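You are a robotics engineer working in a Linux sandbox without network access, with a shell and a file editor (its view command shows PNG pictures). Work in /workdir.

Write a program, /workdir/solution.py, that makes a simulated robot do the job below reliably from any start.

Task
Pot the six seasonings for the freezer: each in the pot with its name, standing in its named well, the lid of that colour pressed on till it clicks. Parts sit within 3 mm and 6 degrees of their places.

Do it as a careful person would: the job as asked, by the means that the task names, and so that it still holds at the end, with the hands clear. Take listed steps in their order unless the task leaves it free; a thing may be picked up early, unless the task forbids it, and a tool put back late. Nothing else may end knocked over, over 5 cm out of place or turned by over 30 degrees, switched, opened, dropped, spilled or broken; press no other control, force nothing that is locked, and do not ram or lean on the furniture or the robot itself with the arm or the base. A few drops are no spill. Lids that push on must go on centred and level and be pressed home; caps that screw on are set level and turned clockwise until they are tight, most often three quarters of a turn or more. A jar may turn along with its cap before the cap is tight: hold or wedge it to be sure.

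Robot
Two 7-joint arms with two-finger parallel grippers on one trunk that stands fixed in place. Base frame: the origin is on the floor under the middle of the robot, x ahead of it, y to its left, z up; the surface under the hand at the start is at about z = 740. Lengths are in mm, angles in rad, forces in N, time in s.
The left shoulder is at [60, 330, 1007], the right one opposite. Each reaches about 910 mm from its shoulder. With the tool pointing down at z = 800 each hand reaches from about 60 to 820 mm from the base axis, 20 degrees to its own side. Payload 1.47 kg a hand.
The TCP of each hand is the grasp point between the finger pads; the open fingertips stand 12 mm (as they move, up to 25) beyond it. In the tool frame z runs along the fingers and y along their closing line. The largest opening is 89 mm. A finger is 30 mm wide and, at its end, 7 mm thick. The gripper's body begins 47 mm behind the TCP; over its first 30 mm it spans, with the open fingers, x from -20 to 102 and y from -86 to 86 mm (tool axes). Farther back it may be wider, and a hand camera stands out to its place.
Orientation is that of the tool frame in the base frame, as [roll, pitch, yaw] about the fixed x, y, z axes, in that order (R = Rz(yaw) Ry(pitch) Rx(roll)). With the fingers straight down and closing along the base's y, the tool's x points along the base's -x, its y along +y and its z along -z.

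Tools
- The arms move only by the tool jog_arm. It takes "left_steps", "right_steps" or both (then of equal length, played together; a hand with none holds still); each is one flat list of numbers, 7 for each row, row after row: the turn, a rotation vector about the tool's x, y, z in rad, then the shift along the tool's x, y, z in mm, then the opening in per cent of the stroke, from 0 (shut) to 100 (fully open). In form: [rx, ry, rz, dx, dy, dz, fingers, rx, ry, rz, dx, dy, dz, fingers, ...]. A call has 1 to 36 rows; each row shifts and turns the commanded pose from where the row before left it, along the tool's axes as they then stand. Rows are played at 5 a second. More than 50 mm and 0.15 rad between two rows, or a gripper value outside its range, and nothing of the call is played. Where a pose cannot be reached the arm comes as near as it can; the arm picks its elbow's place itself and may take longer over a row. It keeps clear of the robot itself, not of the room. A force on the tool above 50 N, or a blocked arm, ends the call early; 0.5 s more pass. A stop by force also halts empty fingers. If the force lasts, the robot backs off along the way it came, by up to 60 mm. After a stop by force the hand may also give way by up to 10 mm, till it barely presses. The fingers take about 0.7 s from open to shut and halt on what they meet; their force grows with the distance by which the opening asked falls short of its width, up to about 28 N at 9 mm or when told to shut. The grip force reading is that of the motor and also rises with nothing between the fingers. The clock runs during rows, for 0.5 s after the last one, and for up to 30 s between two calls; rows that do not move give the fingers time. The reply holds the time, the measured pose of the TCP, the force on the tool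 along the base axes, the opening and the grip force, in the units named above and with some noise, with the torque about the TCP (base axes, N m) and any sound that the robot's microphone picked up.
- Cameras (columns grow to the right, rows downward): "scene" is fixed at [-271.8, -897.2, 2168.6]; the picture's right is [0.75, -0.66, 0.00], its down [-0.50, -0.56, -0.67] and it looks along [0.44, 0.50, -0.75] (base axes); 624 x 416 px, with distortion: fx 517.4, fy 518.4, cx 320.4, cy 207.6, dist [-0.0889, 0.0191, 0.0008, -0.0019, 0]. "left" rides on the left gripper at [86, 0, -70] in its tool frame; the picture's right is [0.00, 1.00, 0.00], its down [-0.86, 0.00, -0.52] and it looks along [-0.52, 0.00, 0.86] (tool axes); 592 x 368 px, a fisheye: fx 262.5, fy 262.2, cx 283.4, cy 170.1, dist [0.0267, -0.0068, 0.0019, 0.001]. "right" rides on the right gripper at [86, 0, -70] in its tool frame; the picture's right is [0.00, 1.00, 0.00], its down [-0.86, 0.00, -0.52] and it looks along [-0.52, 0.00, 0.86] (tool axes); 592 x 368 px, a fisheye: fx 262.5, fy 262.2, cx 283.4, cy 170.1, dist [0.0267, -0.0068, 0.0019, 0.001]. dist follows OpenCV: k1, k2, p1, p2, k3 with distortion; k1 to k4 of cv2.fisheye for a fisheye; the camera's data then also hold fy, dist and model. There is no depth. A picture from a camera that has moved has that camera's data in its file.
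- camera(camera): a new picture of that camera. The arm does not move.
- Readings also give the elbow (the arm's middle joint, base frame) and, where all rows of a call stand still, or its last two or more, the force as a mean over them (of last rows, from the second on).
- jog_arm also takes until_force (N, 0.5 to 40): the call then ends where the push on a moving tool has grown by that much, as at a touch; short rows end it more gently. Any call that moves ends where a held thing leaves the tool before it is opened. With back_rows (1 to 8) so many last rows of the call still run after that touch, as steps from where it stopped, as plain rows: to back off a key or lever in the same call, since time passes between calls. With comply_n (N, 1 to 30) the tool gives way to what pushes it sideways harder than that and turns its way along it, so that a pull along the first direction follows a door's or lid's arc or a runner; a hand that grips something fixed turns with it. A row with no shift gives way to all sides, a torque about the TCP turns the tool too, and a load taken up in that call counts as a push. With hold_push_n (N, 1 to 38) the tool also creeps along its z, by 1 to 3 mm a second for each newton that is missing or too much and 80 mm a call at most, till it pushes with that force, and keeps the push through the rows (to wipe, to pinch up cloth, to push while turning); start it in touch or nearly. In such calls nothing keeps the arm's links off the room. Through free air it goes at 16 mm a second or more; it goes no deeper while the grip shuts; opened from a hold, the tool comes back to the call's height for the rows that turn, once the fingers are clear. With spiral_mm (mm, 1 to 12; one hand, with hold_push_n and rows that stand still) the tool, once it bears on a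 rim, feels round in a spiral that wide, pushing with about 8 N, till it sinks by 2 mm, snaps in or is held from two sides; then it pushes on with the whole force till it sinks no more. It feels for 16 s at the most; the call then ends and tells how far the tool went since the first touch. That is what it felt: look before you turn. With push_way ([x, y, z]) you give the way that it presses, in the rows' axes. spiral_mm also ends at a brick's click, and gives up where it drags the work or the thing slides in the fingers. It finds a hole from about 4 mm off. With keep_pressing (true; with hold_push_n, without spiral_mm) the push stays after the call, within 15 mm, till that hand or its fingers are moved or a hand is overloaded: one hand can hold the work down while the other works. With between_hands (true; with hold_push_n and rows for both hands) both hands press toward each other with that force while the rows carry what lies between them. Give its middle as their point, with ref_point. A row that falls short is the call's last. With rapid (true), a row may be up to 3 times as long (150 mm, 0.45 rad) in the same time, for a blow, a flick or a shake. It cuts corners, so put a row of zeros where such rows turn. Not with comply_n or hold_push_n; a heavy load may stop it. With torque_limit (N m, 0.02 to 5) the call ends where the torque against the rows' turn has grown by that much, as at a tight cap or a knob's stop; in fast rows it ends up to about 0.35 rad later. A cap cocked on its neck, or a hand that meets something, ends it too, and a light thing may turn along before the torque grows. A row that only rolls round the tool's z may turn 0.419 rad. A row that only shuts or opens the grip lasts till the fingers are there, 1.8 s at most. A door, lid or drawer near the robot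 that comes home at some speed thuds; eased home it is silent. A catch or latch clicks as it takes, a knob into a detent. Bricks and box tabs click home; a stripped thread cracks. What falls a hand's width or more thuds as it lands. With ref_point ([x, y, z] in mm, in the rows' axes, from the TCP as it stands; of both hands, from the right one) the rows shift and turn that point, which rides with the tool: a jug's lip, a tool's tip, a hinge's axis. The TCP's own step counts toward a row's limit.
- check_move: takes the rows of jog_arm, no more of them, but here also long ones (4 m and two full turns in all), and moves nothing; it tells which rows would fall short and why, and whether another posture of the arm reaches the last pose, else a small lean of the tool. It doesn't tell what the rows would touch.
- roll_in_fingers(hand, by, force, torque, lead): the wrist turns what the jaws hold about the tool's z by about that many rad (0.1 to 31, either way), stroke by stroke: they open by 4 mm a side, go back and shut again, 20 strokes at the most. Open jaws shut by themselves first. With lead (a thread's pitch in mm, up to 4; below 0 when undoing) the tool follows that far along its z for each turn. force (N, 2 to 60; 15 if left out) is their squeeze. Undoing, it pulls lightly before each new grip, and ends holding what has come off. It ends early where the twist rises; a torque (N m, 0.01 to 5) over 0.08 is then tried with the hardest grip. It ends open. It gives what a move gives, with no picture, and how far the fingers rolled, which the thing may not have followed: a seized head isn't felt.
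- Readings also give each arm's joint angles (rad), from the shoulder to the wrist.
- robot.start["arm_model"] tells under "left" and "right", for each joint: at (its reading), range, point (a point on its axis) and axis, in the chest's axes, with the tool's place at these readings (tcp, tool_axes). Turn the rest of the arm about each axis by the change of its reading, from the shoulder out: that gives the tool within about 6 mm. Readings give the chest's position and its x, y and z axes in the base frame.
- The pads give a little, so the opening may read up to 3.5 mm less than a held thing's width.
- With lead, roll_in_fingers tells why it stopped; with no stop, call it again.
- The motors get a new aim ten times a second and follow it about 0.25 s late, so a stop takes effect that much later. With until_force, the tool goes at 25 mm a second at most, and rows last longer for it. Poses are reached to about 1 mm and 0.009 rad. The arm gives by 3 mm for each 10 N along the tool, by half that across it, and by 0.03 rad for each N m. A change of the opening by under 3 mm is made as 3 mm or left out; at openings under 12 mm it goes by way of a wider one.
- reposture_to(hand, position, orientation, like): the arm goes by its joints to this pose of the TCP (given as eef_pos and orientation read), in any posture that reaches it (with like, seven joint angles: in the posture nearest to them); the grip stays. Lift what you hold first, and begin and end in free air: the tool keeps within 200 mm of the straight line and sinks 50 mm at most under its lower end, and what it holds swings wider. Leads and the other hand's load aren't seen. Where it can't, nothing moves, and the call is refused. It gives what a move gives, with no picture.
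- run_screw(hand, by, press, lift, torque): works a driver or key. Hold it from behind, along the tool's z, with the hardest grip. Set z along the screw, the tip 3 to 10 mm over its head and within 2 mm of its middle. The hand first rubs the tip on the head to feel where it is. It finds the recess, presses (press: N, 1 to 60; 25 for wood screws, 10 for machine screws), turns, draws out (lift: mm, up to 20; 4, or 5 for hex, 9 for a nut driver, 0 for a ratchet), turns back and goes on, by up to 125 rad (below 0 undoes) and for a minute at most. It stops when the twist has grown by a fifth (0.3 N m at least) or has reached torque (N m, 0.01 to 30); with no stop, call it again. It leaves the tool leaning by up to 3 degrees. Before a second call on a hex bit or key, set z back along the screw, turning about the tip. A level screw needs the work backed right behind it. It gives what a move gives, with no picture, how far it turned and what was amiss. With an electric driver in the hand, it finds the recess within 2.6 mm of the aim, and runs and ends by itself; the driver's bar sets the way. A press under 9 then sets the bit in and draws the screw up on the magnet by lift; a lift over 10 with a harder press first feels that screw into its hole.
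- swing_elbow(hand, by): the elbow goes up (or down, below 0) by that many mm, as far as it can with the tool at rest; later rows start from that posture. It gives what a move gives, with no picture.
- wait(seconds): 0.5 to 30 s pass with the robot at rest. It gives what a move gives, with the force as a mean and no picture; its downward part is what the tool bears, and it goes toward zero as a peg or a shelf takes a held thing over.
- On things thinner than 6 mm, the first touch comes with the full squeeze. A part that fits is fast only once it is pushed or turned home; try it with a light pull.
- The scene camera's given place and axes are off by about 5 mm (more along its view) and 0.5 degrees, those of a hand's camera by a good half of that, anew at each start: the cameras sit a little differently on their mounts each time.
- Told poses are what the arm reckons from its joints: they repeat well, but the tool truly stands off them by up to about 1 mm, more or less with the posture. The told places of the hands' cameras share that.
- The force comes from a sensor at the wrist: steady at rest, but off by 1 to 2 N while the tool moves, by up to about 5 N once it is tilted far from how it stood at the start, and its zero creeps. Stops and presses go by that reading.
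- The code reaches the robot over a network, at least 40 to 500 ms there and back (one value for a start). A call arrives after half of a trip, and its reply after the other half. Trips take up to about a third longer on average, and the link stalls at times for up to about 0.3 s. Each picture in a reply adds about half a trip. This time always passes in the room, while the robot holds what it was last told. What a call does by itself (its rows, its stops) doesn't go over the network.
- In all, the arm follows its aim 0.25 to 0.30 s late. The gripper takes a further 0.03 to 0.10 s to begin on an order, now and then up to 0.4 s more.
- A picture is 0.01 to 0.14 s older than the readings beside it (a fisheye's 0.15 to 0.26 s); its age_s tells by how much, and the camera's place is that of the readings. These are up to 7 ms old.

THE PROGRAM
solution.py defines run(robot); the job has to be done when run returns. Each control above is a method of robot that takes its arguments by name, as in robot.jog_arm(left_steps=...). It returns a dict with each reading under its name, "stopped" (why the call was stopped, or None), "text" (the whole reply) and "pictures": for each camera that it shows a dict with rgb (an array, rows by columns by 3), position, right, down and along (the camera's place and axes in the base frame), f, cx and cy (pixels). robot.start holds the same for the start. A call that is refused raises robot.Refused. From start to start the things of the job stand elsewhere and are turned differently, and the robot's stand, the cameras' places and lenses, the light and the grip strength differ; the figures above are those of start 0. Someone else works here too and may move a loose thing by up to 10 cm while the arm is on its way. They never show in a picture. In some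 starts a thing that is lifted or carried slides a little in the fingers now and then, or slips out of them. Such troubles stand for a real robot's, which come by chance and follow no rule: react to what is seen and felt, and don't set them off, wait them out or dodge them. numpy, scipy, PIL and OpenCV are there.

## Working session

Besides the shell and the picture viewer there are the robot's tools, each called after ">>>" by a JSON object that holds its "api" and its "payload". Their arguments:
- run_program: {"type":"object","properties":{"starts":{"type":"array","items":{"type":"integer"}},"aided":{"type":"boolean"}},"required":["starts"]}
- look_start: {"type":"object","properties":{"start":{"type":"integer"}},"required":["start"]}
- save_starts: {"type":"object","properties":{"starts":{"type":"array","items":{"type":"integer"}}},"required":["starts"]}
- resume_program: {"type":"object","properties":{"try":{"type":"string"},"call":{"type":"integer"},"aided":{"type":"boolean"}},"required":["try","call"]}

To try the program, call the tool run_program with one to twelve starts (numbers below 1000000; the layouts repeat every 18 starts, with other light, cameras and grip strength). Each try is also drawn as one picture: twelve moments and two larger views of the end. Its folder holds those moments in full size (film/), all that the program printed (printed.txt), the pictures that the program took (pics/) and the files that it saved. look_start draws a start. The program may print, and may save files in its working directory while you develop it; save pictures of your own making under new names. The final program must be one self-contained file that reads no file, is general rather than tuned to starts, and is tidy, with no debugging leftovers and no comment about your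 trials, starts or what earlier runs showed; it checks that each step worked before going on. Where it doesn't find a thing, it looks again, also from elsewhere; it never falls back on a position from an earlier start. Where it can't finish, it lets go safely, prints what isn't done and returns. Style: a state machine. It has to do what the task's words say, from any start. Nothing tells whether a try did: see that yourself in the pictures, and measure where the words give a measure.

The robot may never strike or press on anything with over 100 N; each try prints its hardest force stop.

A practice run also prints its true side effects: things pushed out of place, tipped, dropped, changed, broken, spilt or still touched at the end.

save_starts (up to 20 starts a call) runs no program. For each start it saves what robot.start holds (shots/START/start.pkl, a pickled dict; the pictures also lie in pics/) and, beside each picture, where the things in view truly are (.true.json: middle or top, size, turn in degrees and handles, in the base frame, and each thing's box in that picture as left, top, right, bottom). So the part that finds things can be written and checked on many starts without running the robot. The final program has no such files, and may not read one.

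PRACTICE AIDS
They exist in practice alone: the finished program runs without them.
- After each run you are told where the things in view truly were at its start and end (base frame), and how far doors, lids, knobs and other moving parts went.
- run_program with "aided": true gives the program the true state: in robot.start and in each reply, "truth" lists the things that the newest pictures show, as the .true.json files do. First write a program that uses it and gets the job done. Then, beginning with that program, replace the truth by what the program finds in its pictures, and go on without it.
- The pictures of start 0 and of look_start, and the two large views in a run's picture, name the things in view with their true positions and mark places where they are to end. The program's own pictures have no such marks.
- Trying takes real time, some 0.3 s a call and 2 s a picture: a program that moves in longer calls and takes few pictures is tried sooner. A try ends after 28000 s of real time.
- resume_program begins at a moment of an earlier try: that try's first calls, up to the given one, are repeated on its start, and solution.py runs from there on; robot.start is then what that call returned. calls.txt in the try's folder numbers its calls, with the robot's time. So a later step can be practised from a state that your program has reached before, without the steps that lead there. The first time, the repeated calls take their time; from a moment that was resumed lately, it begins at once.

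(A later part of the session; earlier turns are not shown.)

```bash
cd /workdir && cat dev/v2.py dev/v3.py
```

```text
# ---------------------------------------------------------------- pots, lids and seasonings

class Shape:
    """Something round about an axis: the rings that show as edges, and the ways it may rest."""
    blurs = (1.2,) * 6 + (0,) * 14

    def __init__(self, rings, paint, palette, outline, leaning=(), fallen=()):
        self.rings, self.paint, self.palette, self.outline = rings, paint, palette, np.array(outline, float)
        self.usual = [(0, UP)] + [(TABLE - BOARD, axis) for axis in [UP, *leaning]]
        self.fallen = [(step, axis) for step in (0, TABLE - BOARD) for axis in fallen]

    def depth(self, axes):
        """How far the lowest point lies under the middle."""
        cos = np.asarray(axes)[..., 2, None]
        return (self.outline[:, 0] * np.sqrt(np.maximum(1 - cos ** 2, 0)) - self.outline[:, 1] * cos).max(axis=-1)

    def curves(self, centres, axes, view, count):
        return ring_points(self.rings, centres, axes, count)

    def painted(self, centre, axis, view):
        """Points of the coloured part that face the camera."""
        rings, outward, upward = self.paint
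        points = ring_points(rings, centre[None], axis[None], 30).reshape(-1, 3)
        normals = outward * unit(points - centre - np.outer((points - centre) @ axis, axis)) + upward * axis
        return points[(normals * unit(view.pos - points)).sum(axis=1) > 0.35]

    def misfit(self, views, centre, axis):
        """How far the colour at a pose lies from the nearest shade of each name."""
        pixels = np.concatenate([view.colours(self.painted(centre, axis, view)) for view in views])
        if len(pixels) < 6:
            return np.full(len(NAMES), 99.0)
        return colour_misfit(purest(pixels), self.palette).reshape(-1, len(NAMES)).min(axis=0)

    def score(self, centres, axes, views, blur, count, within=None):
        """How well the pictures show the shape's outlines, for each of many poses."""
        axes = np.broadcast_to(axes, centres.shape)
        total, seen = np.zeros(len(centres)), np.zeros(len(centres))
        for view in views:
            shown = np.flatnonzero(view.shows(centres, within)) if within else np.arange(len(centres))
            for part in (shown[start:start + 1000] for start in range(0, len(shown), 1000)):
                strength, sight = view.support(self.curves(centres[part], axes[part], view, count), blur)
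                total[part] += strength
                seen[part] += sight
        return total / (seen + 0.3)

    def play(self, axis):
        """The shifts and tilts by which a first guess is usually off, one to a row."""
        return np.block([[np.diag([2.5, 2.5, 2.0]), np.zeros((3, 3))], [np.zeros((2, 3)), 0.09 * np.array(across(axis))]])

    def fit(self, views, centre, axis, play=None, blurs=None, count=24):
        """The pose near a guess that the pictures show best: middle, axis and score."""
        play = self.play(axis) if play is None else np.array(play)
        views = [view for view in views if view.shows(centre + 22 * circle(8)).any()]

        def poses(trials):
            moved = trials @ play
            return centre + moved[..., :3], unit(axis + moved[..., 3:])

        def score(trials, blur):
            centres, axes = poses(trials)
            sunk = np.maximum(TABLE - 1.5 - centres[:, 2] + self.depth(axes), 0)
            return self.score(centres, axes, views, blur, count) - 0.02 * sunk - 0.001 * np.square(trials).sum(axis=1)

        best, fit = climb(score, np.zeros(len(play)), np.ones(len(play)), blurs or self.blurs)
        return *poses(best), fit

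    def guesses(self, views, spots, step, stances):
        """Poses of the shape resting at the spots, with their scores, the likeliest first."""
        centres = np.concatenate([spots + UP * (rise + self.depth(axis)) for rise, axis in stances], dtype=np.float32)
        axes = np.repeat(np.array([axis for _, axis in stances], np.float32), len(spots), axis=0)
        best = np.argsort(-self.score(centres, axes, views, 2.5, 12, 430))[:max(400, len(spots) // 2)]
        centres = (centres[best, None] + grid(np.zeros(3), step / 3, step / 3, step / 3).reshape(-1, 3)).reshape(-1, 3)
        axes = np.repeat(axes[best], len(centres) // max(len(best), 1), axis=0)
        scores = self.score(centres, axes, views, self.blurs[0], 20, 430)
        order = np.argsort(-scores)
        return centres[order], axes[order], scores[order]


class Lump(Shape):
    """A seasoning, taken as a flattened ball; its outline depends on where it is seen from."""
    blurs = (2.5,) * 5 + (1.5,) * 8

    def __init__(self, radii, colour):
        self.radii = np.array([radii[0], radii[0], radii[1]], float)
        angles = np.radians(np.arange(-90, 91, 30))
        outline = np.stack([radii[0] * np.cos(angles), radii[1] * np.sin(angles)], axis=1)
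        super().__init__([(1, 0)], None, [colour], outline)

    def curves(self, centres, axes, view, count):
        ball = ring_points(self.rings, 0 * centres, unit((view.pos - centres) / self.radii), count)
        return ball * self.radii.astype(np.float32) + centres[:, None, None].astype(np.float32)

    def misfit(self, views, centre, axis):
        """Both the middle and the rim must have the colour, and the surroundings must not."""
        rims = [self.curves(centre[None], None, view, 16)[0, 0] - centre for view in views]
        zones = [np.concatenate([view.colours(centre + share * rim) for view, rim in zip(views, rims)])
                 for share in (0.4, 0.85, 1.5)]
        if min(map(len, zones)) < 6:
            return np.array([99.0])
        middle, rim = np.median(zones[0], axis=0), np.median(zones[1], axis=0)
        step = np.median(length(zones[2] - middle))
        return np.maximum(colour_misfit(middle, self.palette), colour_misfit(rim, self.palette)) + 20 * np.exp(-(step / 8) ** 2)

    def play(self, axis):
        return np.diag([2.5, 2.5, 1.5, 0, 0, 0])[:3]

    def fit(self, *guess, **how):
        centre, axis, fit = super().fit(*guess, **how)
        return centre, axis, min(fit * 1.3, 0.7)


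class Cup(Shape):
    """A pot: its rings, and the two sides of its wall as they are seen."""

    def curves(self, centres, axes, view, count):
        side = unit(np.cross(axes, view.pos - centres) + 1e-9)
        radii, heights = np.linspace(self.outline[0], self.outline[-1], count // 2).T
        radii, heights = np.concatenate([radii, -radii[::-1]]), np.concatenate([heights, heights[::-1]])
        walls = centres[:, None] + side[:, None] * radii[:, None] + axes[:, None] * heights[:, None]
        return np.concatenate([super().curves(centres, axes, view, count), walls[:, None].astype(np.float32)], axis=1)


class Cap(Shape):
    """A lid: its rim, and the top of its knob or the face of its plug, whichever is toward the camera."""

    def curves(self, centres, axes, view, count):
        rings = super().curves(centres, axes, view, count)
        from_below = ((view.pos - centres) * axes).sum(axis=1) < 0
        rings[from_below, 1] = rings[from_below, 2]
        return rings[:, :2]

    def painted(self, centre, axis, view):
        return super().painted(centre, axis * np.sign((view.pos - centre) @ axis), view)


WELL = Shape(WELL_RINGS, ([(27.3, 8)], -1, 0), WELL_COLOURS, [(30, 0), (30, 16)])
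POT = Cup([(27.4, 24.8), (27.25, 19.5), (26.75, 6.5), (25, -22)], ([(26.9, 10), (27, 13), (27.1, 16)], 1, 0),
          LABEL_COLOURS + CLEAR_LABEL_COLOURS, [(25, -25), (26.3, 0), (27.6, 25)],
          [*tilted(15, 6), *tilted(29, 12)], [*tilted(87, 24), -UP])
LID = Cap([(29.2, -0.8), (8.2, 19.7), (22.4, -7.8)], ([(17, 1), (24, 1)], 0, 1), LID_COLOURS,
          [(23, -8), (29, -1), (10, 20)], [*tilted(17, 6), *tilted(33, 12)], [*tilted(55, 16), *tilted(137, 16), -UP])
FOODS = [Lump(radii, colour) for radii, colour in zip(FOOD_RADII, FOOD_COLOURS)]


def shape_of(kind, index):
    return {'pot': POT, 'lid': LID, 'food': FOODS[index]}[kind]


def name_of(kind, index):
    return NAMES[index] + ('' if kind == 'food' else ' ' + kind)


@dataclass
class Thing:
    """A pot, lid or seasoning at a pose, with how plainly it was seen there and in which views."""
    kind: str
    index: int
    centre: np.ndarray
    axis: np.ndarray
    quality: float = 1.0
    views: tuple = ()
    upturned: bool = False

    @property
    def key(self):
        return self.kind, self.index

    @property
    def shape(self):
        return shape_of(*self.key)

    def hull(self, margin=0.0):
        """Points on the thing's outside, or a margin beyond it."""
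        outline = self.shape.outline
        grown = outline + margin * np.stack([np.ones(len(outline)), np.sign(outline[:, 1])], axis=1)
        return ring_points(grown, self.centre[None], self.axis[None], 20).reshape(-1, 3).astype(float)

    def in_tool(self, pose):
        return replace(self, centre=(self.centre - pose.pos) @ pose.rot, axis=self.axis @ pose.rot)

    def in_base(self, pose):
        return replace(self, centre=pose.pos + pose.rot @ self.centre, axis=pose.rot @ self.axis)


def recognise(guess, views, **how):
    """The thing that fits near a guess; pots and lids take the name of their colour."""
    centre, axis, fit = guess.shape.fit(views, guess.centre, guess.axis, **how)
    misfits = guess.shape.misfit(views, centre, axis)
    index = guess.index if guess.kind == 'food' else int(misfits.argmin())
    return Thing(guess.kind, index, centre, axis, fit - 0.025 * misfits.min(), upturned=axis[2] < (0.25 if guess.kind == 'lid' else -0.3))


def right_way_up(thing, views):
    """A pot or lid as it was recognised, or the other way up where that fits clearly better."""
    if thing.kind == 'food' or not 0.2 < thing.quality < 0.7:
        return thing
    other = recognise(replace(thing, axis=-thing.axis), views)
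    return other if other.quality > thing.quality + 0.05 else thing


def in_fingers(held, view):
    """A held pot or lid as the picture shows it, in the tool frame, where it can only slide and pitch."""
    shape, tool = held.shape, view.tool

    def fitted(centre, axis):
        play = np.block([[np.diag([1.5, 0.4, 1.5]) @ tool.rot.T, np.zeros((3, 3))], [np.zeros(3), 0.05 * np.cross(tool.rot[:, 1], axis)]])
        centre, axis, fit = shape.fit([view], centre, axis, play, count=40)
        return replace(held, centre=centre, axis=axis, quality=fit).in_tool(tool)

    guess = held.in_base(tool)
    best = fitted(guess.centre, guess.axis)
    if best.quality > (0.55 if held.kind == 'lid' else 0.4):
        return best
    middle, reach = (4.5, 7.5) if held.kind == 'lid' else (-9, 24)
    shifts = grid(np.array([0, middle, 0]), 12, reach, 1.5).reshape(-1, 3)[:, [0, 2, 1]]
    pitched = turn(np.radians(np.arange(-24, 25, 4))[:, None] * [0, 1, 0]) @ held.axis
    centres = tool.to_base(np.repeat(held.centre + shifts, len(pitched), axis=0))
    axes = np.tile(pitched, (len(shifts), 1)) @ tool.rot.T
    scores = shape.score(centres, axes, [view], 2.5, 24)
    least = best.quality + 0.08
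    for _ in range(6):
        top = scores.argmax()
        other = fitted(centres[top], axes[top])
        if other.quality > max(least, best.quality):
            best = other
        scores[length(centres - centres[top]) < 5] = -1
    return best


def busy_spots(views, spots):
    """The spots over which the pictures show enough edges for something to lie there."""
    total = sum(sample(view.busy, view.project(spots + 20 * UP) / 4) * view.shows(spots + 20 * UP)[:, None] for view in views)
    return spots[total[:, 0] > 0.25 * (total[:, 1] + 0.2)]


def detect(kind, index, views, spots, stances, tries):
    """Things of a kind that the pictures show at any of the spots, in any of the stances."""
    shape, found = shape_of(kind, index), []
    centres, axes, scores = shape.guesses(views, spots, SPOT_STEP, stances)
    for _ in range(40 + tries):
        if len(found) == tries or not len(scores) or scores[0] < 0.2:
            break
        done = length(centres - centres[0]) < 12
        if shape.misfit(views, centres[0], axes[0]).min() < 12:
            found.append(right_way_up(recognise(Thing(kind, index, centres[0], axes[0]), views), views))
            done |= length(centres - found[-1].centre) < (30 if found[-1].quality > 0.5 else 9)
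        centres, axes, scores = centres[~done], axes[~done], scores[~done]
    return found


def clashes(thing, other):
    """Whether a thing would lie inside another, and not on top of the pots."""
    apart = 13 * sum(1 if kind == 'food' else 1.6 for kind in (thing.kind, other.kind))
    return thing.centre[2] < RIM and length(thing.centre - other.centre) < apart


# ---------------------------------------------------------------- the scene

class Scene:
    """Where the rack, board, card and loose things are, and which parts are in their places.

    Uneven are the places where seasonings lay on rings; empty are those where a thing was sought in vain.
    """

    def __init__(self, rack, board, card):
        self.rack, self.board, self.card = rack, board, card
        self.loose, self.placed = {}, set()
        self.uneven, self.empty = [], []

    def goal(self, kind, index):
        return Thing(kind, index, well_places(self.rack)[index] + UP * (SEATS[kind] - PLATE), UP)

    def things(self, but=()):
        return [thing for thing in [*self.loose.values(), *(self.goal(*key) for key in self.placed)] if thing.key not in but]

    def ground(self, points, margin):
        """The height of the table, board or rack under points, with their edges moved out by a margin."""
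        on_board = (np.abs(self.board.to_own(points)[..., :2]) < BOARD_HALF + margin).all(axis=-1)
        on_rack = (np.abs(self.rack.to_own(points)[..., :2] - RACK_MIDDLE) < RACK_HALF + margin).all(axis=-1)
        return np.select([on_rack, on_board], [PLATE, BOARD], TABLE)

    def card_points(self, step, margin):
        """Points of the card's face, as rows from the bottom up."""
        if not self.card:
            return np.zeros((0, 0, 3))
        face = grid(np.array([CARD_HEIGHT / 2, 0, 0]), CARD_HEIGHT / 2, CARD_HALF + margin, step)
        return self.card.to_base(face @ turn([0, CARD_LEAN - np.pi / 2, 0]).T + [-5, 0, TABLE])

    def obstacles(self, but):
        wells = ring_points(WELL_RINGS[:1], well_places(self.rack), np.tile(UP, (len(NAMES), 1)), 20)
        parts = [thing.hull() for thing in self.things(but)] + [wells, self.card_points(15, 8)]
        return np.concatenate([part.reshape(-1, 3) for part in parts])

    def gaps(self, poses, width, but=()):
        """How near the gripper comes to anything that stands on the ground, at each pose."""
        points = self.obstacles(but)
        points = points[((points > poses.pos.min(axis=0) - 220) & (points < poses.pos.max(axis=0) + 220)).all(axis=1)]
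        local = np.moveaxis((points - poses.pos[:, None]) @ poses.rot, -1, 0).astype(np.float32, order='C')
        local[1] = np.abs(local[1])
        gaps = np.full(len(poses.pos), 99.0)
        for low, high in np.concatenate([finger_boxes(width)[::2], BODY_BOXES]).astype(np.float32)[..., None, None]:
            beyond = np.maximum(low - local, local - high)
            apart = np.sqrt(np.square(np.maximum(beyond, 0)).sum(axis=0)) + np.minimum(beyond.max(axis=0), 0)
            gaps = np.minimum(gaps, apart.min(axis=1, initial=99))
        return gaps

    def headroom(self, poses, width):
        """How far the gripper's lowest part stays over the ground, at each pose."""
        points = poses.to_base(gripper_corners(width))
        return (points[..., 2] - self.ground(points, 3)).min(axis=-1)

    def shortfall(self, poses, clearance, *widths):
        """How far before each pose the gripper must stop, as it comes along its own axis, to stay over the ground."""
        points, way = poses.to_base(gripper_corners(*widths)), poses.way[:, None]
        backs = np.maximum(LEVELS[:, None, None] + clearance - points[..., 2], 0) / np.maximum(-way[..., 2], 0.5)
        met = np.maximum(self.ground(points, 3), self.ground(points - backs[..., None] * way, 3)) >= LEVELS[:, None, None]
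        return (backs * met).max(axis=(0, 2))

    def free_spots(self, key):
        """Places on the board with room to set something down, and that room."""
        spots = self.board.to_base(grid(UP * BOARD, *(BOARD_HALF - 45), 30)).reshape(-1, 3)
        spots = spots[self.ground(spots, 45) == BOARD]
        return spots, length((spots[:, None] - np.array([*self.obstacles([key]), *self.uneven]))[..., :2]).min(axis=1)

    def spots(self, near=None, within=np.inf):
        """Places beside the rack and before the card where a thing may lie."""
        spots = self.board.to_base(grid(UP * BOARD, *(BOARD_HALF + 90), SPOT_STEP)).reshape(-1, 3)
        keep = self.ground(spots, 0) < PLATE
        if self.card:
            own = self.card.to_own(spots)
            keep &= (own[:, 0] < -8) | (np.abs(own[:, 1]) > CARD_HALF + 30)
        return spots[keep if near is None else keep & (length((spots - near)[:, :2]) < within)]

    def rack_spots(self, kind):
        """Places on the rack where a thing may have fallen: on its plate, its wells or its pots."""
        heights = [PLATE] if kind == 'food' else [PLATE, PLATE + 14, PLATE + 28, RIM + 12]
        return np.concatenate([self.rack.to_base(grid(np.array([*RACK_MIDDLE, height]), *RACK_HALF, SPOT_STEP)).reshape(-1, 3)
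                               for height in heights])

    def fixtures(self):
        """The rack and the card as clouds of points, in pieces that are nearly straight in a picture."""
        rack = [self.rack.to_base(grid(np.array([*RACK_MIDDLE, height]), *RACK_HALF, 15)) for height in (BOARD, PLATE)]
        card = self.card_points(47, 25)[:5]
        return [np.array(rack)] + [card[:, column:column + 2] for column in range(card.shape[1] - 1)]

    def well_walls(self):
        """The walls of the wells as clouds of points, in short pieces."""
        walls = ring_points(list(itertools.product((26, 32), (0, 17))), well_places(self.rack), np.tile(UP, (len(NAMES), 1)), 12)
        return [wall[:, [piece - 1, piece]] for wall in walls for piece in range(12)]

    def identify(self, views, spots, wanted, on_rack=False, faintest=0.3):
        """Note where the pictures show wanted things at the spots, clear of the known ones.

        What is plainly seen is taken first and covered up, so that its edges can't pass for more.
        """
        spots = busy_spots(views, spots)
        for least, any_way in ((0.5, False), (faintest, True)):
            for kind, index in [('lid', 0), ('pot', 0)] + [('food', index) for index in (0, 3, 4, 5, 1, 2)]:
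                missing = [key for key in wanted if key not in self.loose and key[0] == kind and (kind != 'food' or key[1] == index)]
                if not missing:
                    continue
                for other in self.loose.values():
                    spots = spots[length((spots - other.centre)[:, :2]) > (14 if other.kind == 'food' else 30)]
                opaque = [other.hull(1.5) for other in self.things() if other.kind != 'pot' or kind == 'pot']
                opaque += self.well_walls() * (kind == 'pot') if on_rack else self.fixtures()
                covered = [view.without(opaque) for view in views]
                shape = shape_of(kind, index)
                found = [self.weighed(thing, views) for stances in (shape.usual, shape.fallen * any_way) if stances
                         for thing in detect(kind, index, covered, spots, stances, 2 + 2 * len(missing))]
                for thing in sorted(found, key=lambda thing: -thing.quality):
                    if thing.quality > least and thing.key in missing and thing.key not in self.loose:
                        if not any(clashes(thing, other) for other in self.things()):
                            self.loose[thing.key] = thing

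    def weighed(self, thing, views):
        """The thing with its nearest views, and with less credit if it would be sunk or was not there before."""
        sunk = self.ground(thing.centre, -30) - (thing.centre[2] - thing.shape.depth(thing.axis))
        doubt = 0.04 * max(sunk - 4, 0) + 0.12 * sum(length(place - thing.centre) < 12 for place in self.empty)
        views = sorted((view for view in views if view.shows(thing.centre)), key=lambda view: length(view.pos - thing.centre))
        return replace(thing, quality=thing.quality - doubt, views=tuple(views[:4]))


# ---------------------------------------------------------------- grasps and set-downs

@dataclass
class Plan:
    """A pose for a hand to take or leave a thing at; final where that is the thing's own place."""
    cost: float
    hand: 'Hand'
    pose: Pose
    final: bool = False


def cheapest(plans):
    return min(plans, key=lambda plan: plan.cost)


def width_of(thing):
    widths = {'pot': 53.0, 'lid': 58.0} if thing.upturned else {'pot': 55.0, 'lid': 20.0, 'food': 2 * FOOD_RADII[thing.index][0]}
    return widths[thing.kind]


def pitches_of(thing):
    pitches = UPTURNED_PITCHES if thing.upturned else PITCHES[thing.kind]
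    return np.radians(sorted({sign * pitch for pitch in pitches for sign in (1, -1)}))


def grip_on(thing, pitch, aside=0.0):
    """The thing in the tool frame as it is best held: a pot under its rim, a lid by its knob, others by their middle."""
    axis, tips = np.array([np.sin(pitch), 0, -np.cos(pitch)]), UP * finger_reach(width_of(thing))
    if thing.upturned or thing.kind == 'food':
        return replace(thing, centre=tips + [aside, 0, -11], axis=axis)
    centre = -5 * UP - 25 * axis if thing.kind == 'pot' else tips - (2.5 + 15 * abs(axis[0])) * axis
    return replace(thing, centre=centre, axis=axis)


def poses_for(held, centre, axis, yaw=0.0):
    """The tool's poses, all round, that put a held thing at a place with its axis along another."""
    rots = swing(UP, axis) @ turn((yaw + np.radians(np.arange(0, 360, 15))[:, None]) * UP) @ DOWNWARD @ swing(held.axis, -UP)
    return Pose(centre - rots @ held.centre, rots)


def best_of(scene, hand, poses, width, but, extra=0.0, final=False):
    """The plan with the pose that strains the arm least and leaves most room round the gripper."""
    costs = hand.strain(poses) + extra
    if np.isfinite(costs).any():
        gaps = np.minimum(scene.gaps(poses, width, but), scene.headroom(poses, width) + 10)
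        costs = costs + np.square(np.maximum(12 - gaps, 0) / 3)
    return Plan(costs.min(), hand, poses.one(costs.argmin()), final)


def plan_placing(scene, hand, held, goal):
    """The pose that puts a held thing in its place; for a seasoning, just over its pot's rim."""
    width, own = width_of(held) + 15, [held.key, ('pot', held.index)]
    if held.kind != 'food':
        too_steep = angle_between(held.axis, -UP) > DIRECT_PITCH[held.kind]
        return best_of(scene, hand, poses_for(held, goal.centre, UP), width, own, np.inf if too_steep else 0, True)
    plans = []
    for pitch in pitches_of(held):
        poses = poses_for(replace(held, axis=grip_on(held, pitch).axis), goal.centre, UP)
        tips = poses.to_base(corners(finger_boxes(width_of(held) - 8)).reshape(-1, 3))[..., 2].min(axis=1)
        plans.append(best_of(scene, hand, poses.shifted(UP * (RIM + 3 - tips[:, None])), width, own, 0, True))
    return cheapest(plans)


def plan_resting(scene, hands, hand, held):
    """The pose that sets a held thing on the board, as upright as may be, where a hand can take it on from."""
    spots, room = scene.free_spots(held.key)
    pitch = np.arctan2(held.axis[0], -held.axis[2])
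    spare = max(abs(pitch) - MOST_LEAN, 0)
    leaning = replace(held, axis=grip_on(held, pitch - np.sign(pitch) * spare).axis) if spare else held
    rise = UP * held.shape.depth([0, 0, np.cos(spare)])
    goal = scene.goal(*held.key).centre
    onward = np.min([other.stretch(spots + 40 * UP) + other.stretch(goal + 25 * UP) for other in hands], axis=0)
    costs = np.minimum(onward, 30) + np.square(np.maximum(70 - room, 0) / 10) + np.interp(spare, [0, 0.3, 0.6, 2.2], [0, 2, 9, 41])
    costs += length(spots - goal) / 300 + length(spots - hand.aim.pos) / 200
    likeliest = np.argsort(costs + np.minimum(hand.stretch(spots + 40 * UP), 30))[:4]
    return cheapest(best_of(scene, hand, poses_for(leaning, spots[number] + rise, UP), width_of(held) + 15, [held.key], costs[number] + 10)
                    for number in likeliest)


def plan_set_down(scene, hands, hand, held):
    """Straight to the thing's place if that goes well, else by way of the board."""
    direct = plan_placing(scene, hand, held, scene.goal(*held.key))
    if direct.cost < 12 or held.kind == 'food' and np.isfinite(direct.cost):
        return direct
    return cheapest([direct, plan_resting(scene, hands, hand, held)])


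def plan_grasp(scene, hands, thing):
    """The hand and pose to take a thing with, given what it will take to set it down."""
    plans, opening = [], width_of(thing) + 19
    grips = [(pitch, 0) for pitch in pitches_of(thing)]
    if thing.kind == 'food':
        grips += [(pitch, aside * np.sign(pitch)) for pitch, _ in grips if pitch for aside in (-7, -11)]
        grips += [(0, aside) for aside in (-12, -8, -4, 4, 8, 12)]
    under = scene.rack if scene.ground(thing.centre, 25) == PLATE else scene.board
    for pitch, aside in grips:
        held = grip_on(thing, pitch, aside)
        poses = poses_for(held, thing.centre, thing.axis, under.yaw)
        short = scene.shortfall(poses, 1.3 if thing.kind == 'food' else 2.5, opening, width_of(thing) - 6)
        poses = poses.backed(short)
        extra = np.square(short * poses.way[:, 2] / 2) + abs(aside) / 2 + np.square(pitch / (0.1 if thing.kind == 'lid' else 0.7)) * (not thing.upturned)
        plans += [(best_of(scene, hand, poses, opening, [thing.key], extra), held) for hand in hands]
    best = Plan(np.inf, hands[0], hands[0].aim)
    for plan, held in sorted(plans, key=lambda pair: pair[0].cost):
        if plan.cost < best.cost:
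            onward = plan_set_down(scene, hands, plan.hand, held)
            best = cheapest([best, replace(plan, cost=plan.cost + onward.cost, final=onward.final)])
    return best
```

```bash
cd /workdir && cat dev/v4.py
```

```text
# ---------------------------------------------------------------- the arms

class Hindered(Exception):
    """A step did not go as planned."""


class Hand:
    """One arm with its gripper and camera. Twist is the tool's turn against the arm's heading."""

    def __init__(self, robot, name):
        self.robot, self.name, self.side = robot, name, 1 if name == 'left' else -1
        self.shoulder = np.array([60.0, 330.0 * self.side, 1007.0])
        self.reading, self.opening = robot.start, STROKE
        self.mount, self.gains = np.zeros(6), np.ones(3)
        self.aim = self.measured
        self.clicked = False
        self.shunned = []

    @property
    def measured(self):
        angles = self.reading[self.name + '_orientation']
        return Pose(np.array(self.reading[self.name + '_eef_pos'], float), Rotation.from_euler('xyz', angles).as_matrix())

    @property
    def width(self):
        return float(self.reading[self.name + '_width'])

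    @property
    def elbow_out(self):
        return abs(self.reading[self.name + '_joint angles'][2]) > 0.9

    @property
    def rest(self):
        return self.pose(np.array([370.0, 480.0 * self.side, 1000.0]), 0.7)

    def heading(self, pos):
        return np.arctan2(pos[..., 1] - self.shoulder[1], pos[..., 0] - self.shoulder[0])

    def twist(self, pose):
        level = swing(pose.way, -UP) @ pose.rot
        yaw = np.arctan2(-level[..., 1, 0], -level[..., 0, 0])
        return (self.side * (yaw - self.heading(pose.pos)) + 0.1) % (2 * np.pi) - 0.1

    def pose(self, pos, twist, way=-UP):
        return Pose(pos, swing(-UP, way) @ turn(UP * (self.heading(pos) + self.side * twist)) @ DOWNWARD)

    def stretch(self, pos, way=-UP):
        """The cost of having the wrist far out, or close to either shoulder; infinite out of reach."""
        outward = (pos - self.shoulder) * [1, 1, 0]
        wrist = pos - 247 * way - 76 * unit(outward - way * (outward * way).sum(axis=-1, keepdims=True)) - self.shoulder
        near = np.minimum(length(wrist), length((wrist + [0, 2 * self.shoulder[1], 0])[..., :2]) - 30)
        far = length(wrist + UP * np.maximum(CARRY - pos[..., 2:], 0))
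        costs = np.square(np.maximum(far - 570, 0) / 25) + np.square(np.maximum(260 - near, 0) / 40)
        return np.where((far < 626) & (near > 180), costs, np.inf)

    def strain(self, poses):
        """The cost of poses to this arm: stretch, lean, turn of the wrist, and nearness to failed ones."""
        twist, lean = self.twist(poses), angle_between(poses.way, -UP)
        costs = self.stretch(poses.pos, poses.way) + np.square(lean / 0.4) + 0.25 * np.abs(twist - self.twist(self.aim))
        costs += 2 * np.maximum(np.abs(twist - 3.1) - 2.3, 0)
        for failed in self.shunned:
            alike = np.einsum('...ij,ij', poses.rot, failed.rot) > 2.7
            costs += 15 * (alike & (length(poses.pos - failed.pos) < 40))
        return np.where((np.abs(twist - 3.1) < 2.7) & (lean < MOST_LEAN + 0.1), costs, np.inf)

    def trace(self, goals, step=45.0, bend=0.145, start=None):
        """The poses of a way through goals, at most a step and a bend apart, with a pause at each goal."""
        poses = [start or self.aim]
        for goal in goals:
            ends = [np.array([*pose.pos, self.twist(pose), *pose.way]) for pose in (poses[-1], goal)]
            count = max(length(goal.pos - poses[-1].pos) / step, 1)
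            while True:
                leg = [self.pose(row[:3], row[3], unit(row[4:])) for row in np.linspace(*ends, int(np.ceil(count)) + 1)]
                most = max(Rotation.from_matrix(a.rot.T @ b.rot).magnitude() for a, b in zip(leg, leg[1:]))
                if most <= bend:
                    break
                count = max(np.ceil(count) + 1, np.ceil(count) * most / bend)
            poses += [*leg[1:], goal]
        return poses[1:]

    def rows(self, poses):
        rows = [[*Rotation.from_matrix(a.rot.T @ b.rot).as_rotvec(), *((b.pos - a.pos) @ a.rot), 100 * self.opening / STROKE]
                for a, b in zip([self.aim, *poses], poses)]
        return {self.name + '_steps': np.ravel(rows).tolist()}

    def play(self, poses, **how):
        """Jog through poses. Tells whether the arm was stopped on the way."""
        for start in range(0, len(poses), 36):
            self.reading = self.robot.jog_arm(**self.rows(poses[start:start + 36]), **how)
            self.aim = poses[start:start + 36][-1]
            self.clicked |= any(line.startswith('heard') and ('snap' in line or 'click' in line) for line in self.reading['text'].splitlines())
            log('   jog', self.name, len(poses), how, self.aim.pos, 'err', self.measured.pos - self.aim.pos, 'F', self.reading[self.name + '_contact_force'], 'w', self.width, 't', self.reading['t'], extra(self.reading))  #DEV
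            turned = Rotation.from_matrix(self.aim.rot.T @ self.measured.rot).magnitude() > 0.015
            if turned or how or self.reading['stopped'] or length(self.aim.pos - self.measured.pos) > 1.0:
                self.aim = Pose(self.measured.pos, self.measured.rot if turned else self.aim.rot)
            if self.reading['stopped']:
                return True
        return False

    def reaches(self, goals):
        poses = self.trace(goals, 90.0, 0.4)
        verdict = self.robot.check_move(**self.rows(poses))['text']
        log('   check', self.name, self.reading[self.name + '_joint angles'], verdict[:300]) if 'every row' not in verdict else None  #DEV
        return 'every row' in verdict

    def move(self, *goals):
        """Go through free air, and end at the last goal."""
        for attempt in range(2):
            if self.play(self.trace(goals[-1:] if attempt else goals)):
                raise Hindered(self.reading['stopped'].split(';')[0])
            miss = length(self.measured.pos - goals[-1].pos)
            if miss < 2.5:
                return
            if miss > 40:
                break
        raise Hindered('the arm fell short')

    def feel(self, goal, gently=8.0):
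        """Go straight toward a goal till the tool touches something. Tells whether it did."""
        share = max(1 - gently / length(goal.pos - self.aim.pos), 0)
        near = Pose(self.aim.pos + share * (goal.pos - self.aim.pos), goal.rot)
        return self.play(self.trace([near], 15.0)[:-1] + self.trace([goal], 2.5, start=near), until_force=5)

    def press(self, force, **how):
        self.play([self.aim] * 4, hold_push_n=force, push_way=(-UP @ self.aim.rot).tolist(), **how)

    def grip(self, opening):
        self.opening = min(opening, STROKE)
        self.play([self.aim] * 2)

    def reposture(self, goal):
        """Go by the joints into the plain posture, elbow up, that reaches a pose. Tells whether there is a way."""
        like = [-self.side * self.heading(goal.pos), 0.3, 0, 1.7, 0, 1.2, self.twist(goal) - np.pi]
        try:
            self.reading = self.robot.reposture_to(hand=self.name, position=goal.pos.tolist(), like=np.array(like).tolist(),
                                                   orientation=Rotation.from_matrix(goal.rot).as_euler('xyz').tolist())
        except self.robot.Refused:
            log('   reposture refused', self.name, goal.pos)  #DEV
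            return False
        self.aim = goal
        log('   reposture', self.name, goal.pos, 'err', self.measured.pos - goal.pos, self.reading[self.name + '_joint angles'], extra(self.reading))  #DEV
        if self.reading['stopped'] or length(self.measured.pos - goal.pos) > 5:
            self.aim = self.measured
            raise Hindered('the arm did not change its posture')
        return True

    def picture(self):
        reply = self.robot.camera(camera=self.name)
        note_truth(reply)  #DEV
        return reply['pictures'][self.name]

    def view(self, picture):
        return View(picture, self.mount, self.width, self.gains)

    def look(self):
        return self.view(self.picture())

    def viewpoint(self, pos, yaw):
        """A pose with the fingers down, as near to a place and a turn as the arm comfortably goes."""
        outward = (pos - self.shoulder) * [1, 1, 0]
        far = np.sqrt(615 ** 2 - (pos[2] + 247 - self.shoulder[2]) ** 2) + 76
        pos = pos + outward * (np.clip(length(outward), 270, far) / length(outward) - 1)
        return self.pose(pos, np.clip(yaw - self.side * self.heading(pos), 0.4, 5.7))
```

```bash
cd /workdir && head -c 29000 dev/v5.py
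```

```text
# ---------------------------------------------------------------- the job

WIDE_VIEWS = [(-60, 120, 980, 0), (0, 0, 980, 1.5), (-60, -120, 980, 0)]
RACK_VIEWS = [(-20, 0, 900, 0), (0, 20, 880, 1.57), (20, 0, 900, 3.0)]
BOARD_VIEWS = [(-25, 170, 920, 1.57), (95, 380, 920, 1.57), (-135, 420, 920, 0.3),
               (-135, 230, 920, 0), (95, 330, 920, 0), (135, 90, 920, 0)]
LEVEL_PLAY = np.diag([1.0, 1.0, 0, 0, 0, 0])[:2]


class Job:
    """The state machine: each state does one step, checks it, and returns the next state."""

    def __init__(self, robot):
        self.robot = robot
        self.hands = [Hand(robot, 'left'), Hand(robot, 'right')]
        self.hand = self.hands[0]
        self.rack = self.scene = self.key = self.held = self.plan = self.last_seen = None
        self.rack_lost = False
        self.setbacks = Counter()

    def run(self):
        state = self.prepare
        while state:
            log(state.__name__, self.key and name_of(*self.key))  #DEV
            try:
                state = state()
            except (Hindered, self.robot.Refused) as trouble:
                self.setbacks[self.key] += 1
                print(f'{name_of(*self.key) if self.key else "looking round"}: {trouble}')
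                log('!!', trouble)  #DEV
                state = self.recover if sum(self.setbacks.values()) < 8 * MOST_SETBACKS else self.finish

    # ---- ways of getting about

    def use(self, hand):
        """Make a hand the working one, with the other out of its way."""
        if hand is not self.hand and not self.travel(self.hand.rest):
            raise Hindered('the other hand cannot get out of the way')
        self.hand = hand

    def route(self, goal):
        """Goals for the lowest way to a pose that passes clear over everything."""
        hand = self.hand
        if length(goal.pos - hand.aim.pos) < 25 and abs(hand.twist(goal) - hand.twist(hand.aim)) < 0.3:
            return [goal]
        for height in CARRY + np.arange(0, 121, 30):
            goals = [hand.aim.at_least(height), goal.at_least(height)]
            if not self.scene or self.scene.gaps(stacked(hand.trace(goals[1:], start=goals[0])), hand.width).min() > 12:
                break
        return goals[int(hand.aim.pos[2] >= height):] + [goal] * int(goal.pos[2] < height)

    def travel(self, goal, *onward):
        """Take the working hand to a pose from which it can go on to others. Tells whether it could."""
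        hand = self.hand
        if (hand.elbow_out and length(goal.pos - hand.aim.pos) > 60) or not hand.reaches([*self.route(goal), *onward]):
            hand.move(hand.aim.at_least(HIGH))
            hand.reposture(hand.aim)
            if not hand.reaches([*self.route(goal), *onward]):
                if not (hand.reposture(goal.at_least(HIGH)) and hand.reaches([goal, *onward])):
                    return False
        hand.move(*self.route(goal))
        return True

    def go_for(self, planner, *given):
        """Make a plan and bring its hand to a little way before its pose; plan again if it can't get there."""
        for _ in range(8):
            plan = self.plan = planner(self.scene, self.hands, *given)
            log('   plan', plan.hand.name, round(plan.cost, 1), plan.final, plan.pose.pos, plan.pose.way, round(plan.hand.twist(plan.pose), 2))  #DEV
            if not np.isfinite(plan.cost):
                break
            self.use(plan.hand)
            if not self.held:
                plan.hand.opening = width_of(self.scene.loose[self.key]) + 19
            if self.travel(plan.pose.at_least(CARRY) if self.held else plan.pose.backed(STAND_OFF), plan.pose):
                return
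            plan.hand.shunned.append(plan.pose)
        raise Hindered('out of reach')

    def pictures(self, centre, places, shift=0):
        """Pictures from places (ahead, outward, height, turn) round a centre; the shift varies them."""
        hand, pictures = self.hand, []
        for ahead, outward, height, yaw in places:
            pos = np.array([centre[0] + ahead, centre[1] + hand.side * outward, height]) + 25 * circle(3)[shift % 3] * (shift > 0)
            if self.travel(hand.viewpoint(pos, yaw + 0.5 * (shift % 3))):
                pictures.append(hand.picture())
        if not pictures:
            raise Hindered('there is no place to look from')
        return pictures

    def views(self, centre, places, shift=0):
        return [self.hand.view(picture) for picture in self.pictures(centre, places, shift)]

    def views_round(self, centre):
        """Views of a place from three sides, by the hand that is nearest to it."""
        self.use(min(self.hands, key=lambda hand: length(hand.shoulder - centre) - 120 * (hand is self.hand)))
        self.hand.grip(STROKE)
        own = self.scene.board.to_own(centre)
        centre = self.scene.board.to_base(np.array([min(own[0], BOARD_HALF[0] - 30), *own[1:]]))
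        return self.views(centre, [(-45, 0, 930, 0.3), (10, -35, 920, 1.9), (30, 25, 930, 3.7)], self.setbacks[self.key])

    def view_down(self, centre, turn_by):
        """A view straight down on a place, with the tool turned by an angle from how it is."""
        hand, twist = self.hand, self.hand.twist(self.hand.aim)
        rot = hand.pose(centre, twist + turn_by * np.sign(np.pi - twist)).rot
        hand.opening = STROKE
        self.travel(Pose(np.array([*centre[:2], CARRY]) - 70 * rot[:, 0], rot))
        return hand.look()

    def follow_rack(self, views):
        """Fit the rack anew, and check that it is still about where it was."""
        rack, _, fit = fit_rack(self.scene.rack, views, self.scene.placed, MOUNT_SPREAD / 100)
        log('   rack', np.array([rack.x, rack.y, np.degrees(rack.yaw)]), round(fit, 2))  #DEV
        self.rack_lost = fit < 0.3 or length(well_places(rack) - well_places(self.scene.rack)).max() > 16
        if self.rack_lost:
            raise Hindered('the rack is not where it was')
        self.scene.rack = rack

    # ---- states: finding things

    def prepare(self):
        """Clear both arms off the board and find the rack."""
        views = [hand.view(self.robot.start['pictures'][hand.name]) for hand in self.hands]
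        for self.hand in self.hands:
            if not (self.hand.reposture(self.hand.rest) or self.travel(self.hand.rest)):
                raise Hindered('an arm cannot get out of the way')
        if self.setbacks[None]:
            views = self.views([470, 0], WIDE_VIEWS, self.setbacks[None])
        self.rack = search_rack(views, (480, 0), 260, 320)
        if not self.rack:
            raise Hindered('the rack is not in sight')
        return self.survey

    def survey(self):
        """Calibrate each camera on the rack, then find the board, the card and all the parts."""
        views, centre = [], [self.rack.x, self.rack.y]
        for hand in self.hands:
            self.use(hand)
            pictures = self.pictures(centre, RACK_VIEWS + BOARD_VIEWS, self.setbacks[None])
            plain = (View(picture, np.zeros(6), hand.width) for picture in pictures)
            plain = [view for view in plain if view.shows(well_places(self.rack), 330).sum() >= 3]
            self.rack, hand.mount, fit = fit_rack(self.rack, plain, (), MOUNT_SPREAD)
            log('   mount', hand.mount * [1, 1, 1, 1e3, 1e3, 1e3], fit, self.rack)  #DEV
            if fit < 0.5:
                raise Hindered('the rack does not fit the pictures')
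            hand.gains = white_gains(self.rack, plain)
            log('   gains', hand.gains)  #DEV
            views += [hand.view(picture) for picture in pictures]
        board = find_board(views, self.rack)
        self.scene = Scene(right_way_round(self.rack, views), board, find_card(views, board))
        self.scene.identify(views, self.scene.spots(), PARTS)
        self.scene.uneven = [thing.centre for thing in self.scene.loose.values() if thing.kind == 'food']
        log('   scene', self.scene.rack, board, self.scene.card); [log('   ', show(thing)) for thing in self.scene.loose.values()]  #DEV
        return self.choose

    def search_for_rack(self):
        """Look from higher up for a rack that has been moved."""
        scene, centre = self.scene, [self.scene.rack.x, self.scene.rack.y]
        views = self.views(centre, WIDE_VIEWS, self.setbacks[self.key])
        rack = search_rack(views, centre, 210, 250)
        self.rack_lost = False
        if rack:
            rack.yaw += np.pi * round((scene.rack.yaw - rack.yaw) / np.pi)
            scene.rack = fit_rack(rack, views, scene.placed, MOUNT_SPREAD / 100)[0]
        log('   rack again', rack, scene.rack)  #DEV
        return self.recover

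    def found_in_pot(self):
        """Whether the missing part is a seasoning that turns out to lie in its pot."""
        key = self.key
        if key[0] == 'food' and self.in_place(key, [self.view_down(self.scene.goal(*key).centre, 0.4 * (self.setbacks[key] % 3))]):
            self.scene.placed.add(key)
        return key in self.scene.placed

    def search_near(self):
        """Look for the part round the place where it was last seen or held: on the board, the rack, or in its pot."""
        scene, key = self.scene, self.key
        scene.loose.pop(key, None)
        views = self.views_round(self.last_seen)
        by_rack = scene.ground(self.last_seen, 110) == PLATE
        if scene.ground(self.last_seen, 0) == PLATE:
            self.follow_rack(views)
        scene.identify(views, scene.spots(self.last_seen, 200), [key])
        if by_rack:
            scene.identify(views, scene.rack_spots(key[0]), [key], on_rack=True)
        log('   found', key in scene.loose and show(scene.loose[key]))  #DEV
        if key in scene.loose:
            return self.approach
        return self.choose if by_rack and self.found_in_pot() else self.search_all

    def search_all(self):
        """Look over the whole board afresh for all the parts that are not yet in their places."""
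        scene, views = self.scene, []
        for hand in sorted(self.hands, key=lambda hand: hand is not self.hand):
            self.use(hand)
            hand.grip(STROKE)
            views += self.views([scene.rack.x, scene.rack.y], RACK_VIEWS[::2] + BOARD_VIEWS, self.setbacks[self.key] + 1)
        before, scene.loose = scene.loose, {}
        scene.identify(views, scene.spots(), [key for key in PARTS if key not in scene.placed])
        scene.identify(views, scene.rack_spots(self.key[0]), [self.key], on_rack=True)
        [log('   ', show(thing)) for thing in self.scene.loose.values()]  #DEV
        scene.loose.update({key: thing for key, thing in before.items() if key not in scene.loose
                            and not any(clashes(thing, other) for other in scene.things())})
        if self.key in scene.loose or self.found_in_pot():
            return self.choose
        scene.identify(views, scene.spots(), [self.key], faintest=max(0.26 - 0.02 * self.setbacks[self.key], 0.18))
        log('   faint', self.key in scene.loose and show(scene.loose[self.key]))  #DEV
        if self.key not in scene.loose:
            self.setbacks[self.key] += 1
            self.last_seen = None
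            raise Hindered('not found')
        return self.choose

    # ---- states: picking up

    def choose(self):
        """Pots first, then seasonings, then lids; of those that are due, the easiest."""
        scene, self.last_seen = self.scene, None
        for number, kind in enumerate(KINDS):
            due = [(kind, index) for index in range(len(NAMES)) if (kind, index) not in scene.placed
                   and all((earlier, index) in scene.placed for earlier in KINDS[:number])
                   and self.setbacks[kind, index] < MOST_SETBACKS]
            if due:
                self.key = min(due, key=lambda key: plan_grasp(scene, self.hands, scene.loose[key]).cost if key in scene.loose else -1)
                return self.approach if self.key in scene.loose else self.search_all
        self.key = None
        return self.inspect if self.setbacks[None] < MOST_SETBACKS else self.finish

    def still_there(self, thing, view):
        """Whether a close view shows a thing where it was seen; if so, its pose is made more exact."""
        centre, axis, fit = thing.shape.fit([view], thing.centre, thing.axis)
        seen = recognise(thing, [view, view, *thing.views], play=None if thing.views else 2.5 * LEVEL_PLAY)
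        log('   alone', show(replace(thing, centre=centre, axis=axis, quality=fit)), 'joint', show(seen))  #DEV
        if fit < 0.25 or length((centre - seen.centre)[:2]) > 6 or thing.views and (seen.key != thing.key or seen.quality < 0.2):
            return False
        self.scene.loose[thing.key] = replace(thing, centre=seen.centre, axis=seen.axis)
        return True

    def approach(self):
        """Go up to the part and see from close by, and in doubt from straight above, whether it is still there."""
        thing = self.scene.loose[self.key]
        self.last_seen = thing.centre
        self.go_for(plan_grasp, thing)
        if self.still_there(thing, self.hand.look()) or self.still_there(thing, self.view_down(thing.centre, 0)):
            return self.grasp
        self.scene.empty.append(thing.centre)
        raise Hindered('it is no longer where it was seen')

    def grasp(self):
        """Reach in, shut the fingers, and check by their width that they hold the part."""
        self.go_for(plan_grasp, self.scene.loose[self.key])
        hand, thing, pose = self.hand, self.scene.loose[self.key], self.plan.pose
        if hand.feel(pose):
            if length(hand.aim.pos - pose.pos) > 5:
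                hand.shunned.append(pose)
                raise Hindered('the fingers met something')
            hand.move(hand.aim.backed(2.0))
        hand.grip(0)
        if not -(13 if thing.kind == 'food' else 5) < hand.width - width_of(thing) < (8 if thing.kind == 'food' else 4):
            self.scene.empty += [thing.centre] * (hand.width < 3)
            hand.grip(max(width_of(thing) + 19, hand.width + 10))
            raise Hindered('the fingers did not shut on it')
        held = self.scene.loose.pop(self.key).in_tool(hand.measured)
        self.held = replace(held, centre=held.centre * [1, 0, 1], axis=unit(held.axis * [1, 0, 1]))
        return self.carry

    # ---- states: putting down

    def check_hold(self):
        if self.hand.width < 0.45 * width_of(self.held):
            raise Hindered('it slipped out of the fingers')

    def carry(self):
        """Lift the part and bring it over its place, or over a free spot of the board."""
        self.go_for(plan_set_down if self.setbacks[self.key] < MOST_SETBACKS else plan_resting, self.hand, self.held)
        self.check_hold()
        return self.lower if self.held.upturned else self.align

    def see_hold(self, view):
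        """Note how the part now sits in the fingers. Tells whether it has slid or turned there."""
        held = self.held
        if held.kind == 'food':
            guess, y = held.in_base(view.tool), view.tool.rot[:, 1]
            play = [[*(0.4 * y), 0, 0, 0], [*(2.5 * unit(np.cross(y, guess.centre - view.pos))), 0, 0, 0]]
            seen = recognise(guess, [view], play=play, blurs=(5,) * 4 + (2.5,) * 5 + guess.shape.blurs, count=40).in_tool(view.tool)
            log('   held', held.centre, held.axis, '->', seen.centre, seen.axis, show(seen.in_base(view.tool)))  #DEV
            self.held = seen if seen.quality > 0.15 else held
            return False
        seen = in_fingers(held, view)
        slid = length(seen.centre - held.centre) > 3.5 or angle_between(seen.axis, held.axis) > 0.07
        log('   held', held.centre, held.axis, '->', seen.centre, seen.axis, show(seen.in_base(view.tool)), 'SLID' * bool(slid))  #DEV
        self.held = seen if slid else replace(held, centre=np.where([0, 1, 0], seen.centre, held.centre))
        return slid

    def align(self):
        """See how the part now sits in the fingers and where its place is, and line the two up."""
        hand, scene, pose = self.hand, self.scene, self.plan.pose
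        view = hand.look()
        slid, held = self.see_hold(view), self.held
        if not self.plan.final or slid and (held.kind == 'pot' or angle_between(held.axis, -UP) > DIRECT_PITCH['lid']):
            self.go_for(plan_resting, hand, held)
            return self.lower
        view = view.without([held.in_base(view.tool).hull(2)])
        self.follow_rack([view])
        target = scene.goal(*self.key).centre
        if held.kind == 'lid':
            pot = scene.goal('pot', held.index)
            target = target + POT.fit([view], pot.centre, UP, 0.5 * LEVEL_PLAY, count=40)[0] - pot.centre
            log('   pot off', target - scene.goal(*self.key).centre, show(replace(pot, centre=target - 27 * UP)))  #DEV
        rot = pose.rot if held.kind == 'food' else swing(pose.rot @ held.axis, UP) @ pose.rot
        pos = target - rot @ held.centre
        self.plan.pose = Pose(np.array([*pos[:2], pose.pos[2]]) if held.kind == 'food' else pos, rot)
        hand.move(self.plan.pose.at_least(CARRY - 5))
        return self.lower

    @property
    def short_of_seat(self):
        log('   high', round(self.hand.aim.pos[2] - self.plan.pose.pos[2], 1))  #DEV
        return self.hand.aim.pos[2] - self.plan.pose.pos[2] > 4.5

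    def lower(self):
        """Lower the part till it bears on something; a seasoning is held just over its pot's rim."""
        hand, pose, kind = self.hand, self.plan.pose, self.held.kind
        hand.clicked = False
        if kind == 'food' and self.plan.final:
            if hand.feel(pose, 5) and self.short_of_seat:
                raise Hindered('it came down on an edge')
        elif not (hand.feel(pose.shifted(-7 * UP), 16) or hand.feel(pose.shifted(-40 * UP), 1)):
            raise Hindered('it found nothing to stand on')
        self.check_hold()
        return {'pot': self.seat, 'food': self.release, 'lid': self.press}[kind] if self.plan.final else self.release

    def seat(self):
        """Ease in a pot that has caught on the edge of its well: let it slide in, or else feel for the way."""
        for how in ({'comply_n': 2}, {'spiral_mm': 4}):
            if self.short_of_seat:
                self.hand.press(9, **how)
        if self.short_of_seat:
            raise Hindered('it came down on an edge')
        return self.release

    def press(self):
        """Press the lid down till it clicks; where it has caught on the rim, feel for the way in first."""
        hand = self.hand
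        for attempt, force in enumerate((28, 33, 38)):
            if attempt or self.short_of_seat:
                hand.press(force, spiral_mm=2 + attempt)
            if not hand.clicked:
                hand.press(force, comply_n=3)
            if hand.clicked:
                return self.release
        raise Hindered('the lid did not click')

    def release(self):
        """Open the fingers and lift them clear."""
        hand, thing = self.hand, self.held.in_base(self.hand.measured)
        hand.grip(hand.width + 15)
        self.held, self.last_seen = None, thing.centre
        hand.move(hand.aim.at_least(CARRY))
        if self.plan.final:
            return self.verify
        self.setbacks[self.key] += 1
        if angle_between(thing.axis, UP) > 0.15:
            return self.recover
        self.scene.loose[self.key] = replace(thing, centre=np.array([*thing.centre[:2], BOARD + thing.shape.depth(UP)]), axis=UP, views=())
        return self.approach if self.setbacks[self.key] < MOST_SETBACKS else self.choose

    def in_place(self, key, views):
        """Whether the pictures show a part in its place; for a seasoning they must look down into its pot."""
        goal = self.scene.goal(*key)
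        starts = goal.centre + (6 * circle(4) if goal.kind == 'food' else np.zeros((1, 3)))
        fits = [goal.shape.fit(views, start, UP, LEVEL_PLAY if goal.kind == 'pot' else None) for start in starts]
        centre, axis, fit = max(fits, key=lambda fitted: fitted[2])
        log('   verify', show(replace(goal, centre=centre, axis=axis, quality=fit)), centre - goal.centre, goal.shape.misfit(views, centre, axis).round(0))  #DEV
        if goal.kind == 'food':
            pixels = np.concatenate([view.colours(grid(centre, 8, 8, 1)) for view in views])
            log('   share', np.mean(colour_misfit(pixels.T, goal.shape.palette) < 6).round(2))  #DEV
            coloured = (colour_misfit(pixels.T, goal.shape.palette) < min(7 + self.setbacks[key], 12)).sum() > 0.2 * len(pixels)
            return coloured and fit > 0.37 and length((centre - goal.centre)[:2]) < 20
        return fit > (0.28 if goal.kind == 'pot' else 0.42) and length(centre - goal.centre) < 6 and angle_between(axis, UP) < 0.09

    def verify(self):
        """See that the part is in its place; in doubt, look again from elsewhere."""
        key, place = self.key, self.scene.goal(*self.key).centre
        if key[0] == 'food':
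            seen = any(self.in_place(key, [self.view_down(place, turn_by)]) for turn_by in (0, 1.2))
        else:
            seen = self.in_place(key, [self.hand.look()]) or self.in_place(key, self.views_round(place))
        if not seen:
            raise Hindered('it is not in its place')
        self.scene.placed.add(key)
        return self.choose

    # ---- states: mending and ending

    def recover(self):
        """Lift the hand clear, then go on from whatever is still known."""
        hand = self.hand
        if self.held and hand.width < 0.45 * width_of(self.held):
            missed_at, self.held = self.held.in_base(hand.measured).centre, None
            back = self.last_seen - missed_at
            self.last_seen = missed_at + back * 80 / max(length(back), 160)
        if hand.aim.pos[2] < CARRY - 10:
            hand.move(hand.aim.at_least(CARRY))
        if self.rack_lost:
            return self.search_for_rack
        if self.held:
            return self.carry if self.setbacks[self.key] < MOST_SETBACKS + 3 else self.finish
        if not self.scene:
            return self.prepare if self.setbacks[None] < 4 else self.finish
        if self.last_seen is None or self.setbacks[self.key] >= MOST_SETBACKS:
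            return self.choose
        return self.search_near if self.setbacks[self.key] % 4 else self.search_all

    def inspect(self):
        """A last look at the rack: a lid that is no longer in its place is put on again."""
        scene = self.scene
        views = self.views_round(np.array([scene.rack.x, scene.rack.y, PLATE]))
        self.follow_rack(views)
        for key in sorted(key for key in scene.placed if key[0] == 'lid'):
            place = scene.goal(*key).centre
            if not (self.in_place(key, views) or self.in_place(key, [self.view_down(place, 0)])):
                scene.placed.remove(key)
                self.key, self.last_seen = key, place
                raise Hindered('it is no longer in its place')
        return self.finish

    def finish(self):
        """Let go of anything held where it is supported, clear the hands, and report."""
        for hand in sorted(self.hands, key=lambda hand: hand is not self.hand):
            self.hand = hand
            try:
                if self.held:
                    hand.feel(hand.aim.shifted(UP * (TABLE - hand.aim.pos[2])))
                    hand.grip(hand.width + 15)
                    self.held = None
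                self.travel(hand.rest)
            except (Hindered, self.robot.Refused) as trouble:
                print(f'the {hand.name} hand could not go to rest: {trouble}')
        left = [name_of(*key) for key in PARTS if not self.scene or key not in self.scene.placed]
        print('Not in place: ' + ', '.join(left) if left else 'All six seasonings are potted, in their wells, with their lids on.')


def run(robot):
    Job(robot).run()
```

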